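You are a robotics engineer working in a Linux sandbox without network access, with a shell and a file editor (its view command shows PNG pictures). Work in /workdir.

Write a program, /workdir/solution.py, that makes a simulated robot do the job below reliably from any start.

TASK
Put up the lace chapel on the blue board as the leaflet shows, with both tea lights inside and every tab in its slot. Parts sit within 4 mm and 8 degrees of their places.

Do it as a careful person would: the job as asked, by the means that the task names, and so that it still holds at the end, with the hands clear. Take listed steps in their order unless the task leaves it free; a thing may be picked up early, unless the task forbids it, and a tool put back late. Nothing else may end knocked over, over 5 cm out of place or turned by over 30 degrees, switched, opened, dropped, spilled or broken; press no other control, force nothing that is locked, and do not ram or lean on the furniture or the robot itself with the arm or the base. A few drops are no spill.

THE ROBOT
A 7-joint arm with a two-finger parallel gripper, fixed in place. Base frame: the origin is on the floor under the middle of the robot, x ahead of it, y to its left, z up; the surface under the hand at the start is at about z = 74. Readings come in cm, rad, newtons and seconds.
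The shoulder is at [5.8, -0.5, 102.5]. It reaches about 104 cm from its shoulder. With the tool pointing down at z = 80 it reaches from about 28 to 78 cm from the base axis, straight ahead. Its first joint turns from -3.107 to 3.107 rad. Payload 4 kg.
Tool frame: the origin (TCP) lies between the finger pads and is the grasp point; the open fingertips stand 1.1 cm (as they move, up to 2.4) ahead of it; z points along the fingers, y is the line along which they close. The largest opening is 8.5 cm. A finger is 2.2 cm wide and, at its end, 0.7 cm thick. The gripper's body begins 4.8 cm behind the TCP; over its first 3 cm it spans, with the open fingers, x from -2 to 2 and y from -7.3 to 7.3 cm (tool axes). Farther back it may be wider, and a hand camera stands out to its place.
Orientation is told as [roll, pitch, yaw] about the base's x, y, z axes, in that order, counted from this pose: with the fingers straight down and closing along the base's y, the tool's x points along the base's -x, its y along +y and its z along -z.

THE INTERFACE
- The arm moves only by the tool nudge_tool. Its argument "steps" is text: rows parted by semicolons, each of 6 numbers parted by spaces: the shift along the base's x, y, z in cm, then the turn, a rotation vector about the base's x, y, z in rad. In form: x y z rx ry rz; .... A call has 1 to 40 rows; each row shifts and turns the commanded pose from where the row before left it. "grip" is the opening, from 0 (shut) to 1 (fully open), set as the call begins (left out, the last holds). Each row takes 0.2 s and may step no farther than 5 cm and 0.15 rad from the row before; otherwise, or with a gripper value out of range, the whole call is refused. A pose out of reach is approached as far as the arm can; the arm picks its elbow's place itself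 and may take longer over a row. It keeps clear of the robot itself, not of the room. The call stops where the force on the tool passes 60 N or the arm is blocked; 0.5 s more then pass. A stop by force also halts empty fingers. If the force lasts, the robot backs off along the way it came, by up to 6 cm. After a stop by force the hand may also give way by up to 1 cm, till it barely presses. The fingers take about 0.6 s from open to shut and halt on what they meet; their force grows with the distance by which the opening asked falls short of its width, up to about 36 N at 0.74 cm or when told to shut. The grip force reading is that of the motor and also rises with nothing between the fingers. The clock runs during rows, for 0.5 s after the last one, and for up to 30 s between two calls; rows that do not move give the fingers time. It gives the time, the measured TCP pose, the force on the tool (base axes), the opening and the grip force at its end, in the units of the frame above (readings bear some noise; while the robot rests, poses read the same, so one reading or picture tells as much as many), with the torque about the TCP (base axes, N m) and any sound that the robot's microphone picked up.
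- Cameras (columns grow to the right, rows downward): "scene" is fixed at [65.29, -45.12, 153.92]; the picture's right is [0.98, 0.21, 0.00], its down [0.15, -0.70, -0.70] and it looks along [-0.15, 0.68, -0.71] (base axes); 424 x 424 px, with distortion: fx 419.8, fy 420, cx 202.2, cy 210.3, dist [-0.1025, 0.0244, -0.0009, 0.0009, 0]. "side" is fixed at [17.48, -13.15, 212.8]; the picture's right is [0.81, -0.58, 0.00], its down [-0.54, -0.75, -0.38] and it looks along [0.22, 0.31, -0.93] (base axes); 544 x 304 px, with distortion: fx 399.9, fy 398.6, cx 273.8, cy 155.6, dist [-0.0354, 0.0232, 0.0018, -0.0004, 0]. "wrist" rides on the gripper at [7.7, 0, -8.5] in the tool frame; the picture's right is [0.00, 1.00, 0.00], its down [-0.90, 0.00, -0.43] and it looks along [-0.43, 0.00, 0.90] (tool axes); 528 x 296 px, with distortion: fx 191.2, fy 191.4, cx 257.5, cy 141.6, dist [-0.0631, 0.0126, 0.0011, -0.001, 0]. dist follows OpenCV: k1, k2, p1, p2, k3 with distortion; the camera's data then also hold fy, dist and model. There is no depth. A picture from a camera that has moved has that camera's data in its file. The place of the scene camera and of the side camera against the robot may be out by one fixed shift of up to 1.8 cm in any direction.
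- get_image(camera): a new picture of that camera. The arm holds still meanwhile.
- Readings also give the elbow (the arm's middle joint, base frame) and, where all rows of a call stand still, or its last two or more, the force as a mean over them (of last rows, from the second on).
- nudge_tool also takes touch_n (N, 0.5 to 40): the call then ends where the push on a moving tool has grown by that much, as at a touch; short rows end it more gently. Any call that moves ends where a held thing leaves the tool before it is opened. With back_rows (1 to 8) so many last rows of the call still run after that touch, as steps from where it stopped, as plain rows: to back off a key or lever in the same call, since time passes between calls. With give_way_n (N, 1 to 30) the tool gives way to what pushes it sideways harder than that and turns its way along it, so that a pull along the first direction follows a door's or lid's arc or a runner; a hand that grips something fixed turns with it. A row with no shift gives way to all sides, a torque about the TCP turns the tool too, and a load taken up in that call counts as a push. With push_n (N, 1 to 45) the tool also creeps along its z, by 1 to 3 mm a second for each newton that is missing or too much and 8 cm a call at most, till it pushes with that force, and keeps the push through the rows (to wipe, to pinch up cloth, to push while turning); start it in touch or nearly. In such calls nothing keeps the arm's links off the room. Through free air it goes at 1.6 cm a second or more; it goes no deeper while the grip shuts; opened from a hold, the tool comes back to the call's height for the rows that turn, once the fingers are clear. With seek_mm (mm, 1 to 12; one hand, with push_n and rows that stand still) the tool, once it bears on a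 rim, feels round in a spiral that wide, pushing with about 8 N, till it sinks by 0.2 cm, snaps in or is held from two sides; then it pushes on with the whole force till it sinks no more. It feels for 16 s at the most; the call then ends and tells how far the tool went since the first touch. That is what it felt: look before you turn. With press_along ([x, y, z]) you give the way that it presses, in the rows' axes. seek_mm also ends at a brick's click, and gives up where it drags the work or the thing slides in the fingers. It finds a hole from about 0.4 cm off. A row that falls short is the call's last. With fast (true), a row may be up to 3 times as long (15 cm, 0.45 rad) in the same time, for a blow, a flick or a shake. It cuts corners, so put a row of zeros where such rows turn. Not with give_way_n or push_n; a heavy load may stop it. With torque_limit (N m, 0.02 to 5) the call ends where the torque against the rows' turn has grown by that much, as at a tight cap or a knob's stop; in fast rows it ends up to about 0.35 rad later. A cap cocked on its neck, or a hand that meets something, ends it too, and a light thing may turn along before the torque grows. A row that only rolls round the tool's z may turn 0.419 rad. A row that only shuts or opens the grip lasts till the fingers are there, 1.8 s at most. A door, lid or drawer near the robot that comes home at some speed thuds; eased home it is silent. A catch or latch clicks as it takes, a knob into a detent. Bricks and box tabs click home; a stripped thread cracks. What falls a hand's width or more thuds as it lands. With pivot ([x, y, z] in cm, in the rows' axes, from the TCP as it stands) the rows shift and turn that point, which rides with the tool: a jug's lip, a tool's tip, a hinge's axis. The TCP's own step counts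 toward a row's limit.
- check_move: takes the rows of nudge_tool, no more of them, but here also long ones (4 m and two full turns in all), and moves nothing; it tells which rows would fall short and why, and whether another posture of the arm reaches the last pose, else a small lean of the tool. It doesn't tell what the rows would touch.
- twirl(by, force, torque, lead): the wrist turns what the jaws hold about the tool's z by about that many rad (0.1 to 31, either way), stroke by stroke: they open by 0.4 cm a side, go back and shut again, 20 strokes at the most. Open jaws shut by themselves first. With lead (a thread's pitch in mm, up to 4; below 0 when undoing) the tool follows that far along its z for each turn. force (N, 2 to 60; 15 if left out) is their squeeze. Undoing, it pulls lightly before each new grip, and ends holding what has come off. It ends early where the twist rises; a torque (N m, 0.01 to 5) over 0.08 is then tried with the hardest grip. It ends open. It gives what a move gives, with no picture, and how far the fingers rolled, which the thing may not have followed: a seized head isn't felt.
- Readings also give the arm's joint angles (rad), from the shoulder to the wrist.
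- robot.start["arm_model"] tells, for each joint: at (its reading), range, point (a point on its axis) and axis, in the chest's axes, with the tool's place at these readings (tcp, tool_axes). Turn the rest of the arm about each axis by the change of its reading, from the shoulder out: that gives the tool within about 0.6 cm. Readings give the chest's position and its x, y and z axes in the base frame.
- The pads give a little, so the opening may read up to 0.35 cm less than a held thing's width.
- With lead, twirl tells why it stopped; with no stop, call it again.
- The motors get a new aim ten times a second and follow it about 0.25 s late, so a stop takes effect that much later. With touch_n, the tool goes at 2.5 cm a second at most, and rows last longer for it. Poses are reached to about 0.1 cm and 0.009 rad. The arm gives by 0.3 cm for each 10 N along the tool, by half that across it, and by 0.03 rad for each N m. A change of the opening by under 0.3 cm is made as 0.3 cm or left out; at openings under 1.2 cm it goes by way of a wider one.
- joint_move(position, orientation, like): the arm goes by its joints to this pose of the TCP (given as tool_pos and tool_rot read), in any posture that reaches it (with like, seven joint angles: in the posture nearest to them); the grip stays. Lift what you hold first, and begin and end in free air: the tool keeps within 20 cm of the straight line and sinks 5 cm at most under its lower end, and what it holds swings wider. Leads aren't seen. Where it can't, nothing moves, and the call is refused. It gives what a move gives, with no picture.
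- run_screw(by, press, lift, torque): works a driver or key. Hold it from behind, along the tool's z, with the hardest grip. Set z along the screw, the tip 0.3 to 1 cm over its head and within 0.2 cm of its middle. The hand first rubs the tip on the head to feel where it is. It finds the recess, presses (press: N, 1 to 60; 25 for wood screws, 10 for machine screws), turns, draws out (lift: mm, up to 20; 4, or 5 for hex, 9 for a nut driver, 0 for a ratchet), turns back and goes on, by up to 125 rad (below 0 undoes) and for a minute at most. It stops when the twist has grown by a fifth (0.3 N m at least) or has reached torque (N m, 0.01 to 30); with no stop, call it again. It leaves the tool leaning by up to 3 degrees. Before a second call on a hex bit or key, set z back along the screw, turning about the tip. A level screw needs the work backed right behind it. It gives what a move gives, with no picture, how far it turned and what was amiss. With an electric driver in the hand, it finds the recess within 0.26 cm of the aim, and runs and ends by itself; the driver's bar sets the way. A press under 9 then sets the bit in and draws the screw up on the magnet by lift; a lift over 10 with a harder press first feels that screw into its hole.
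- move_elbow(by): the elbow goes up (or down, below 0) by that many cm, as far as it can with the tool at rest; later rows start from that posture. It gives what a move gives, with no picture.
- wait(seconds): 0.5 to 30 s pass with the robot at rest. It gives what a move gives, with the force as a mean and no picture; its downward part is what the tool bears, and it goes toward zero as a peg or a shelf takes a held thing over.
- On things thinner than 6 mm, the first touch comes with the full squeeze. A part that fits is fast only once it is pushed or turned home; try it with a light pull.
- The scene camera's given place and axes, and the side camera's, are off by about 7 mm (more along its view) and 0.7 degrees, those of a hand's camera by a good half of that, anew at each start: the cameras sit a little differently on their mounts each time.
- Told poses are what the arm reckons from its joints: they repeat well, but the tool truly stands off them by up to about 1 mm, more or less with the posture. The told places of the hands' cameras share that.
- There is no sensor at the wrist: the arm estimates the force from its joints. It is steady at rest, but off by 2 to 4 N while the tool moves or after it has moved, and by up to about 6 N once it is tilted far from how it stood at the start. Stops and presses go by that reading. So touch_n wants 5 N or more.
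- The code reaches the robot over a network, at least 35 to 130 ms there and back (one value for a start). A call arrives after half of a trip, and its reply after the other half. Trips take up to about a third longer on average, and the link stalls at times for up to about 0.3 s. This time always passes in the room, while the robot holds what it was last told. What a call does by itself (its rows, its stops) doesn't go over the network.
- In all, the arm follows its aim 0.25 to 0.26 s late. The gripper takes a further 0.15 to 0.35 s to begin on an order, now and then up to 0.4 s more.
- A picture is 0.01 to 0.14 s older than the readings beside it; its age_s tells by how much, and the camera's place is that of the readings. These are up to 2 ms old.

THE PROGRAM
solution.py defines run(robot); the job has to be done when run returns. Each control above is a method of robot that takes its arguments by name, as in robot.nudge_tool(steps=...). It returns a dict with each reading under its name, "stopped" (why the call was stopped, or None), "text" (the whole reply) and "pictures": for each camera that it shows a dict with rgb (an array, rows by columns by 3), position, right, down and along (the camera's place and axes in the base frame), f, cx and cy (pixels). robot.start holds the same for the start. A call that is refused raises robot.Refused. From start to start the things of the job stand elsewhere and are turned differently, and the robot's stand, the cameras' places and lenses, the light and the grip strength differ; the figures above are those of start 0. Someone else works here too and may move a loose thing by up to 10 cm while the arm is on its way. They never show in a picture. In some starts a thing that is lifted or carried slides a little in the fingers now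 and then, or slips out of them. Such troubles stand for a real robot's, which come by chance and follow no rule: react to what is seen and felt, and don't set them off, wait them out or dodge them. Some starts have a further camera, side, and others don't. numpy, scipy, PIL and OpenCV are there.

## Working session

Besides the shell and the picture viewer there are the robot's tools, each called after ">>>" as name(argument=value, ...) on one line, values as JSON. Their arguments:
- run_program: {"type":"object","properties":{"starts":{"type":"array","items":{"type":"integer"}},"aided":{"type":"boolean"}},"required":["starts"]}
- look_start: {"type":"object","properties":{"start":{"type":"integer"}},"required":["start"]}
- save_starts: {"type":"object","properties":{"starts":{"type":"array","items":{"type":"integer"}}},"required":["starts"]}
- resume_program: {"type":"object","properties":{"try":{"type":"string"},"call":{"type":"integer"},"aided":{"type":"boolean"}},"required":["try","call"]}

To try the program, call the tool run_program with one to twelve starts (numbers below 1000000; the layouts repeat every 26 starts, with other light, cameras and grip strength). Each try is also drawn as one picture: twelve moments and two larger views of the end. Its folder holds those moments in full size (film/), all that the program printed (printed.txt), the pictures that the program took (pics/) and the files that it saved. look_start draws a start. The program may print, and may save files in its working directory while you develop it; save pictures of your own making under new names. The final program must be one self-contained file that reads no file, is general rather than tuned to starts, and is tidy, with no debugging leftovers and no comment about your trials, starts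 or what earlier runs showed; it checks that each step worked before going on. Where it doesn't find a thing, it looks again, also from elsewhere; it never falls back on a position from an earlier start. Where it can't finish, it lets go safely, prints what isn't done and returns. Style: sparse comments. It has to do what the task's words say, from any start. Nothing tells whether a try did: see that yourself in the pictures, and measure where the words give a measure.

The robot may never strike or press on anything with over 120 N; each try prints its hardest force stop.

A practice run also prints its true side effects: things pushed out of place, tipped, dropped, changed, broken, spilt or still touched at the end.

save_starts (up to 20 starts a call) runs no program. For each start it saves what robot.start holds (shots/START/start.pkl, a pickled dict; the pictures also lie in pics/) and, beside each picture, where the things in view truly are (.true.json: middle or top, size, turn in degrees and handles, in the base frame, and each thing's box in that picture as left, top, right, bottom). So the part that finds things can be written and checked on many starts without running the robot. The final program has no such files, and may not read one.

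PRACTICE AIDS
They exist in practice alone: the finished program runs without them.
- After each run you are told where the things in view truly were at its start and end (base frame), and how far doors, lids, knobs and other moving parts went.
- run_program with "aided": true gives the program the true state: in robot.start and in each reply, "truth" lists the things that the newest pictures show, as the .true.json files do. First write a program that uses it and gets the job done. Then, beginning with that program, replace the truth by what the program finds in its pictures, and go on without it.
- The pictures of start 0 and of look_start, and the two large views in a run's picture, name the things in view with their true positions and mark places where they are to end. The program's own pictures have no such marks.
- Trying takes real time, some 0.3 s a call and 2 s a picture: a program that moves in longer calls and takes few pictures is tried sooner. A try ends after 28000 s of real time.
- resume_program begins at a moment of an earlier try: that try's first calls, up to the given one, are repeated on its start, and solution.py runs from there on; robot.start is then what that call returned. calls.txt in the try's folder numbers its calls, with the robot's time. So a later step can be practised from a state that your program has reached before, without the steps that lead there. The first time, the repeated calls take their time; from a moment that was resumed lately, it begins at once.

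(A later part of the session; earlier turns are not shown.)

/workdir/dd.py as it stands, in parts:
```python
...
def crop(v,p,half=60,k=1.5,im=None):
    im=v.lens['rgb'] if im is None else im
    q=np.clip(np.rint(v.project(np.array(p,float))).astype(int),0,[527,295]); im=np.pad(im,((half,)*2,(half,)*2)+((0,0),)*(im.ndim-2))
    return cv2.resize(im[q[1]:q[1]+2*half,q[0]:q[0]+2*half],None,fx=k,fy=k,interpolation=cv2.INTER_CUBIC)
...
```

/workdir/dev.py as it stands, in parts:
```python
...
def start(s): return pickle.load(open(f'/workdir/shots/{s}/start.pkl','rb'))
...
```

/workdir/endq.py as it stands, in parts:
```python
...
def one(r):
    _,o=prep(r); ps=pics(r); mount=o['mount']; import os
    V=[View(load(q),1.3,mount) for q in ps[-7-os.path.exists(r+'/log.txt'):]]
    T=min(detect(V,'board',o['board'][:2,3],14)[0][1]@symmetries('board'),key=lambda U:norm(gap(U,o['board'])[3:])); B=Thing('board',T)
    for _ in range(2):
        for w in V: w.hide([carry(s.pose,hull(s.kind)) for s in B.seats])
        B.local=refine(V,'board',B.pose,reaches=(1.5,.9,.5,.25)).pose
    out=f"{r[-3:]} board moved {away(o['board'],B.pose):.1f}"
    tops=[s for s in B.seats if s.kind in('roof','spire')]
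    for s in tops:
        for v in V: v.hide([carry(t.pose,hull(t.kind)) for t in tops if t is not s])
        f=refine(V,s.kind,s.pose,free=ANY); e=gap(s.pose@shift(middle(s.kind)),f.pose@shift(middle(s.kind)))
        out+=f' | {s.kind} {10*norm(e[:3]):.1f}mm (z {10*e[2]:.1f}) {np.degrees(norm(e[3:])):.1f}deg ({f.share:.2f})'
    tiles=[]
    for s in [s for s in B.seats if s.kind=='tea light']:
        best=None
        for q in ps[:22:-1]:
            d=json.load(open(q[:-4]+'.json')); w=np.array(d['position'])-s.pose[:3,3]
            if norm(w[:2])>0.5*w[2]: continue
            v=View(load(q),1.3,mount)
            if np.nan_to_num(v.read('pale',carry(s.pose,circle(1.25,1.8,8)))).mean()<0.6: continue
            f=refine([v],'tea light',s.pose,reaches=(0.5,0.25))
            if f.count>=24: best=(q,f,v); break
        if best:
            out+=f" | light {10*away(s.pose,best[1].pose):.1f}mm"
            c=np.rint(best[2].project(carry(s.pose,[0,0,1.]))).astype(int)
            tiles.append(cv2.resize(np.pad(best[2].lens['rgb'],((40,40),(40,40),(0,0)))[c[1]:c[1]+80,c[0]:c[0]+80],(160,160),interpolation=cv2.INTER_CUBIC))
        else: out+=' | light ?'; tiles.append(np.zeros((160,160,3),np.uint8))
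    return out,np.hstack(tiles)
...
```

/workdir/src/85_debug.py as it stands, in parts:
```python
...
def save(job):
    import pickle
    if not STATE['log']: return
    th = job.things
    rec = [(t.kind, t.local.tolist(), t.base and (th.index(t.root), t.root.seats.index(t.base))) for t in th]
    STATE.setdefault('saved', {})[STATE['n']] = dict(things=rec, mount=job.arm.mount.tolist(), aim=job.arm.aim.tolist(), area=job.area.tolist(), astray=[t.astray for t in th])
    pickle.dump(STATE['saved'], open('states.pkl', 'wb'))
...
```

View /workdir/v/b.png

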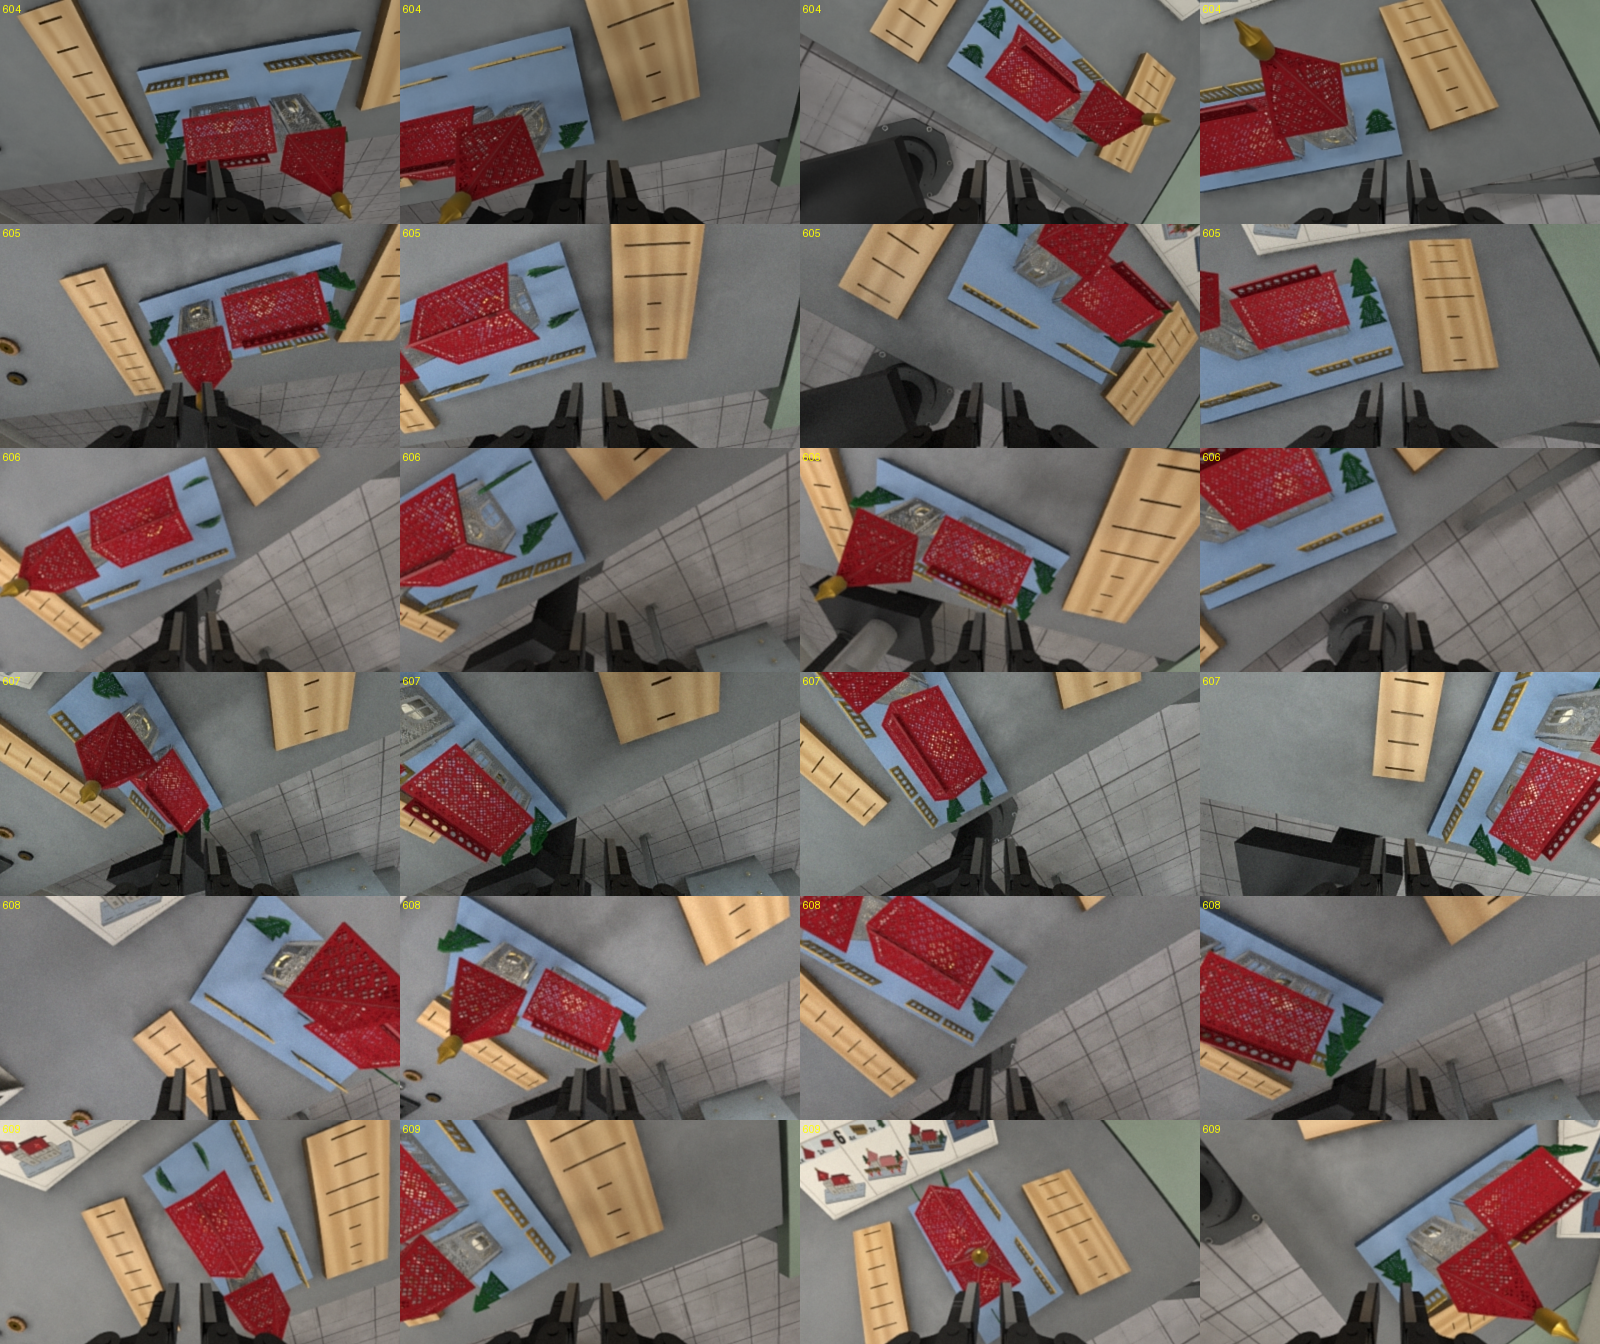

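View /workdir/v/c.png

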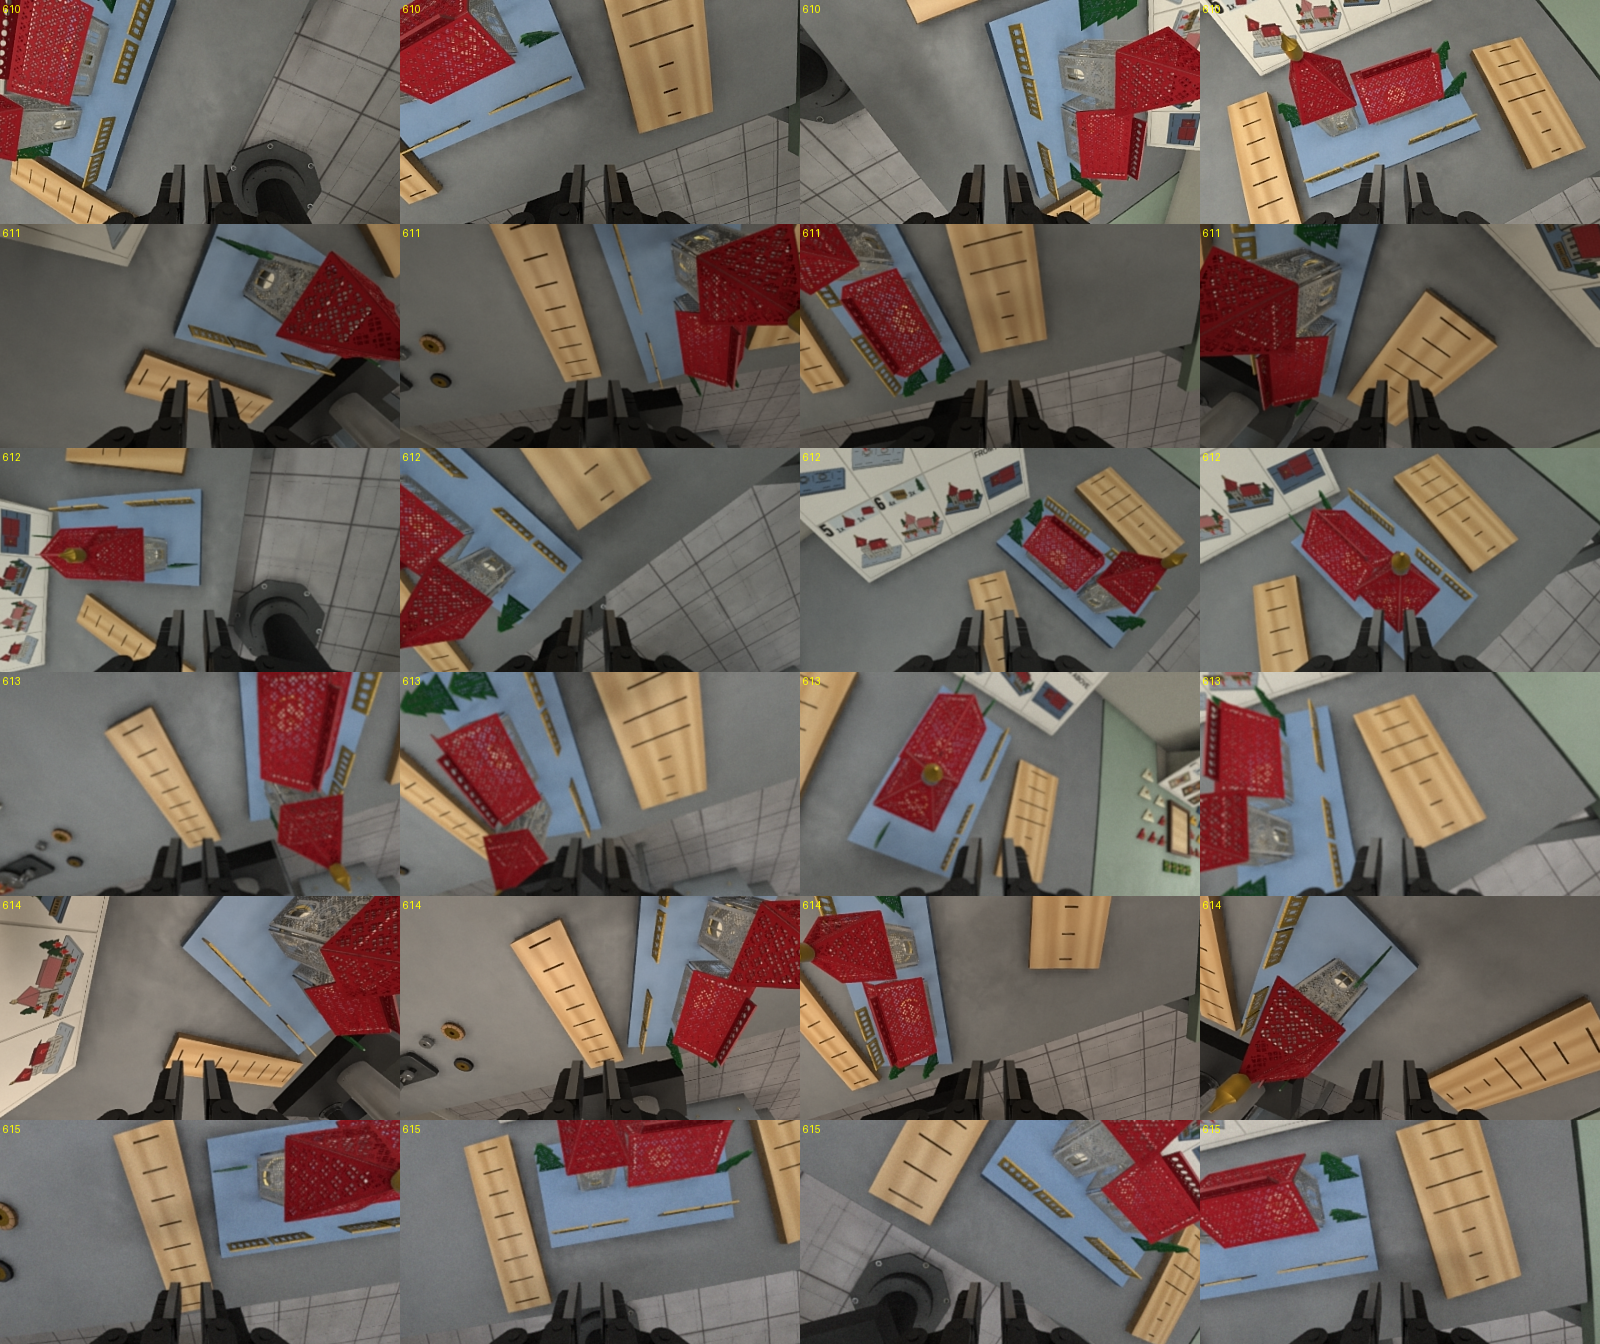

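```bash
cd /workdir && rm -f v/a.png && sed 's/0.5\*w\[2\]/0.95*w[2]/; s/ps\[:22:-1\]/ps[:12:-1]/' endq.py > endq2.py && python3 endq2.py '056_start6[01]5' && cp v/a.png v/b.png && cat > fm2.py <<'E'
import sys, glob, re, numpy as np
from PIL import Image, ImageDraw
tiles=[]
for r in sorted(glob.glob(sys.argv[1])):
    L=[l.split() for l in open(r+'/calls.txt')]
    L=[l for l in L if l[3]!='move_elbow']
    s=''.join({'nudge_tool':'n','get_image':'I','joint_move':'J'}[l[3]] for l in L)
    ps = sorted(glob.glob(r+'/pics/*_wrist.png'), key=lambda p:int(p.split('/')[-1].split('_')[0]))
    ps = ps[-s.count('I'):]
    M=[m for m in list(re.finditer(r'(nI){8,}',s)) if float(L[m.start()][1])>90]
    print(r[-3:],[(L[m.start()][1],len(m.group())//2) for m in M])
    for m in M:
        k=s[:m.start()].count('I')
        a=Image.open(ps[k]).convert('RGB').crop((64,0,464,224))
        ImageDraw.Draw(a).text((3,3), r[-3:]+' '+L[m.start()][1], fill='yellow')
        tiles.append(a)
im=Image.new('RGB',(1600,224*((len(tiles)+3)//4)))
for i,a in enumerate(tiles): im.paste(a,(400*(i%4),224*(i//4)))
im.save('v/a.png')
E
python3 fm2.py 'runs/056_*'
```

```text
605 board moved 0.3 | spire 0.8mm (z -0.6) 1.0deg (0.91) | roof 0.7mm (z -0.1) 0.5deg (0.87) | light 1.7mm | light 1.1mm
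615 board moved 0.1 | spire 0.8mm (z -0.2) 0.9deg (0.90) | roof 1.1mm (z -0.5) 0.6deg (0.92) | light 1.2mm | light 1.7mm
604 []
605 [('579.8', 8)]
606 [('617.8', 8)]
607 [('639.6', 10), ('696.5', 8), ('778.0', 8), ('867.0', 10)]
608 []
609 [('537.4', 8)]
610 [('593.7', 8)]
611 [('813.8', 10)]
612 [('314.6', 8), ('395.8', 8), ('479.2', 10), ('597.6', 10), ('880.0', 8), ('966.7', 8), ('1038.9', 8), ('1102.8', 8), ('1230.7', 8), ('1321.6', 10)]
613 [('541.9', 8)]
614 []
615 [('151.8', 11), ('331.9', 16), ('442.3', 8), ('536.4', 10), ('894.4', 8)]
```

View /workdir/v/b.png

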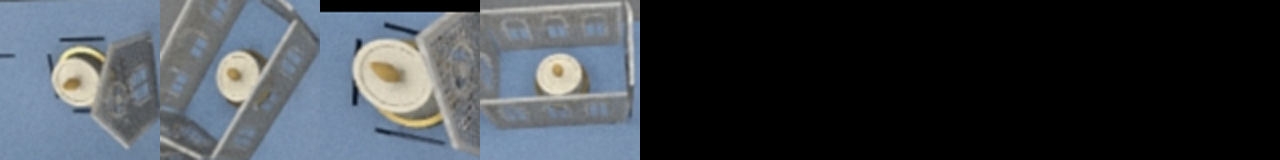

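View /workdir/v/a.png

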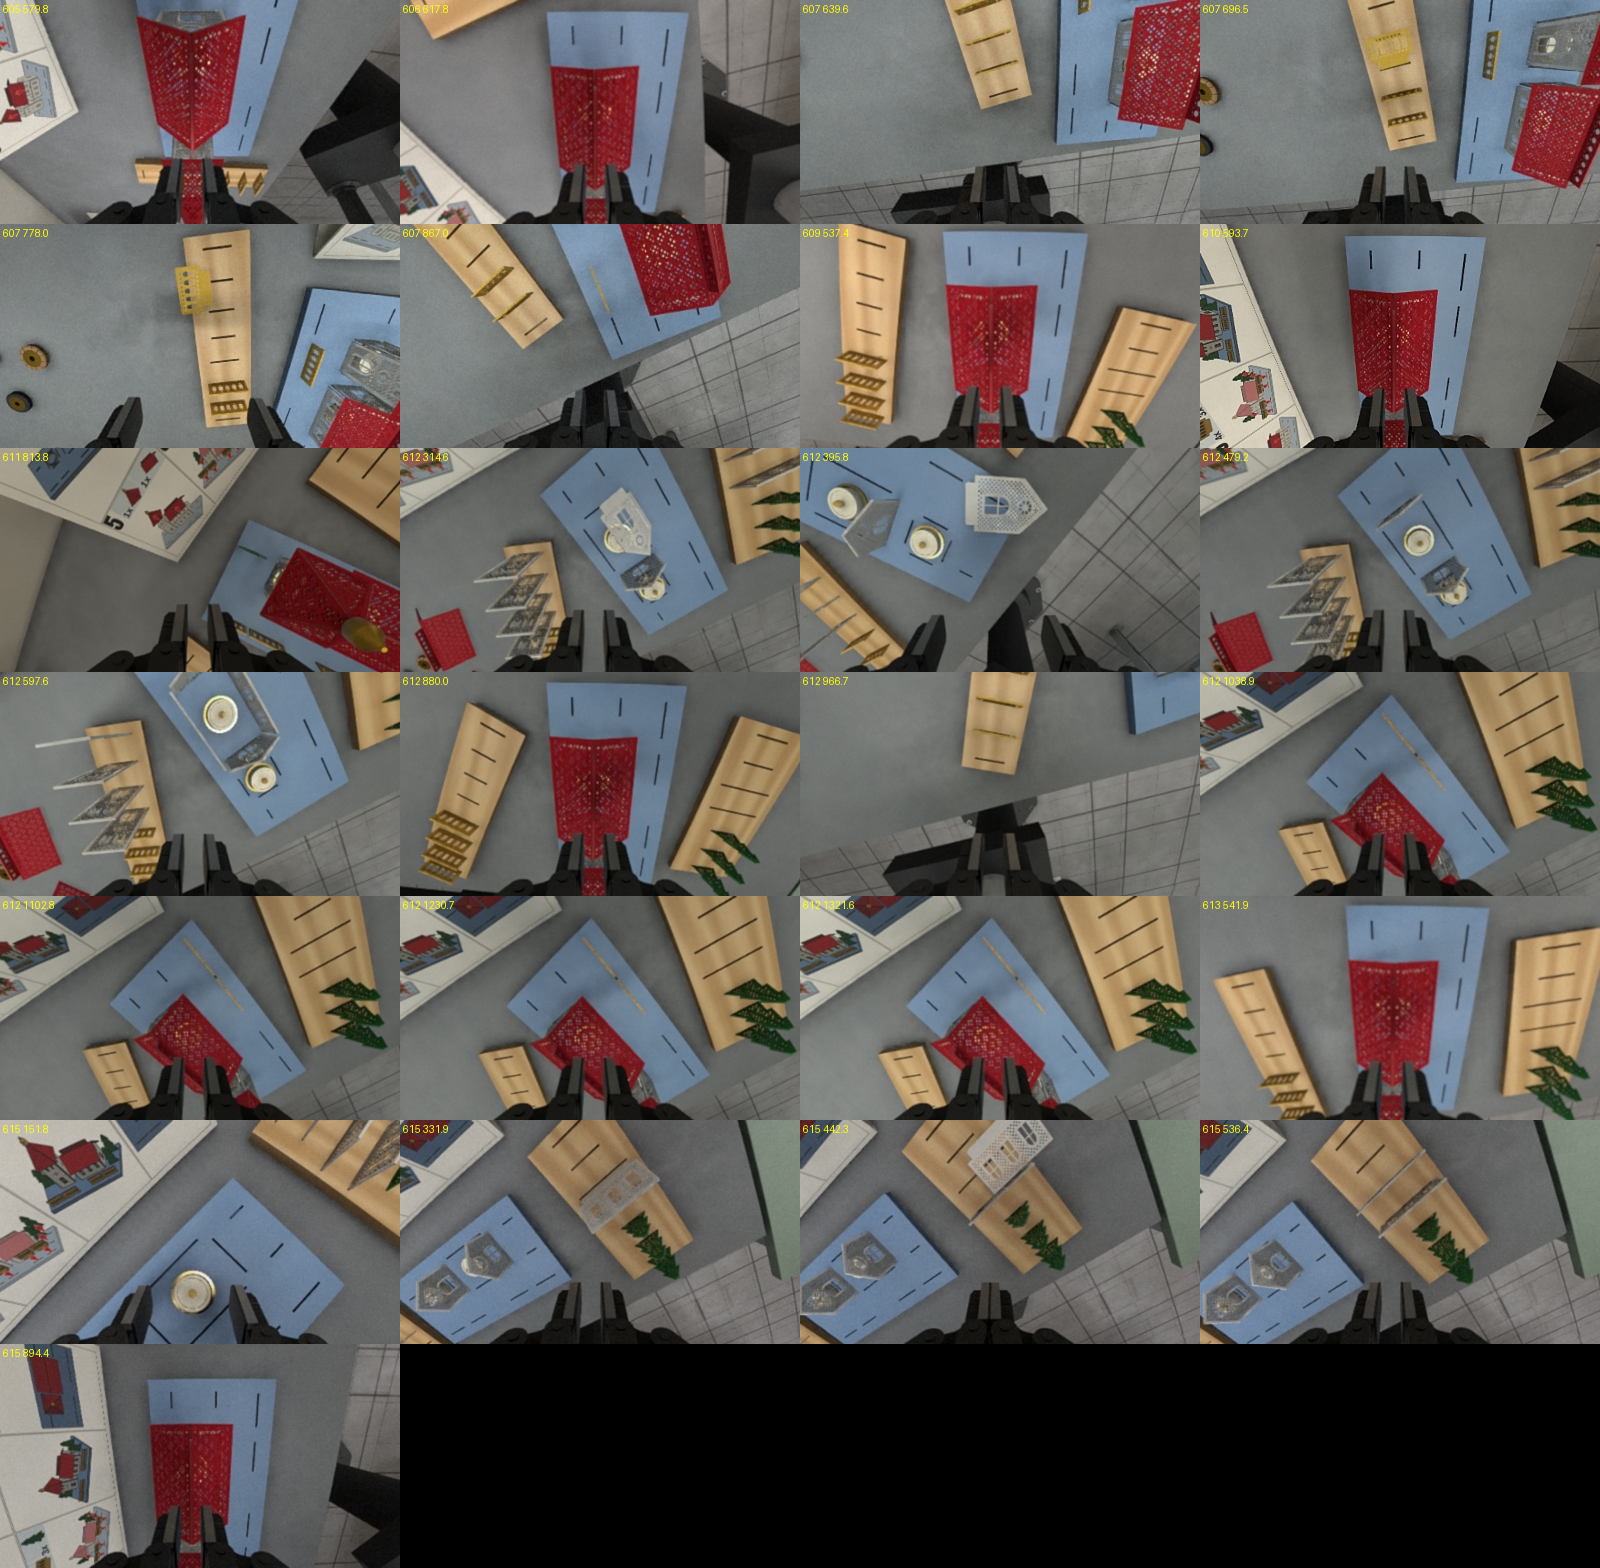

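```bash
cd /workdir && cmp solution.py keep/final_055.py; grep -n "#" solution.py | cut -c1-170; grep -n "print(\|^import\|^from" solution.py; head -12 solution.py
```

```text
21:DECK = 1.8  # height of the board and the racks
24:PLAY = 0.035  # of a tab in its slot, to each side
26:# Right half of each panel's outline as (x, z), from the foot of the tab upward.
35:# Where a panel can be pinched across its edges: the width there, and how far along the panel that is.
40:# What each plate takes where: kind, x, y, quarter turns.
214:        self.astray = False  # touched, and not yet known to stand properly
241:# ---------------------------------------------------------------- the hand and the arm
385:# ---------------------------------------------------------------- seeing
631:LEVEL, ANY = (0, 1, 5), range(6)  # the ways in which a pose may change
682:# ---------------------------------------------------------------- finding a part in any attitude
919:# ---------------------------------------------------------------- moving
997:# ---------------------------------------------------------------- choosing grasps
999:# The tool's pose in the held part's frame, the widths shut and open, how far the hand comes and goes along its
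1000:# fingers, a cost, and where the hand stands as it shuts, if the part only then swings into that pose.
1003:# Where the fingertips hold a sloping side from its lower edge, and how far that side is off the upright.
1005:# Tilts in which a part can be let go on the table, each with the cost of ending there; roof and spire fall upright.
1303:# ---------------------------------------------------------------- the job
1305:LIFT = 2.5  # how far a part is drawn up before it travels
1367:    # The hand turns on the way, at its end or at its beginning.
1655:                # The deck beside the slot tells how far the panel has slid in the fingers.
1667:                # A panel that slides may also turn, which takes its tab along the slot.
1692:                # The loose fingers tip a roof that stands on one eave over its balance.
2:from collections import Counter, namedtuple
3:from contextlib import suppress
4:from functools import lru_cache, reduce
5:from itertools import groupby, product
6:from operator import itemgetter
8:import cv2
9:import numpy as np
10:from numpy.linalg import inv, norm
11:from scipy import ndimage
12:from scipy.linalg import eigvalsh
13:from scipy.optimize import least_squares, linprog
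14:from scipy.sparse.csgraph import dijkstra
15:from scipy.spatial import ConvexHull, KDTree
16:from scipy.spatial.transform import Rotation
1885:        print(f'Not in place: {missing}' if missing else 'The chapel is up.')
1894:        print('Stopped:', trouble)
"""Puts up the lace chapel in the leaflet's order, guided by the wrist camera and by touch. Lengths are in cm."""
from collections import Counter, namedtuple
from contextlib import suppress
from functools import lru_cache, reduce
from itertools import groupby, product
from operator import itemgetter

import cv2
import numpy as np
from numpy.linalg import inv, norm
from scipy import ndimage
from scipy.linalg import eigvalsh
```

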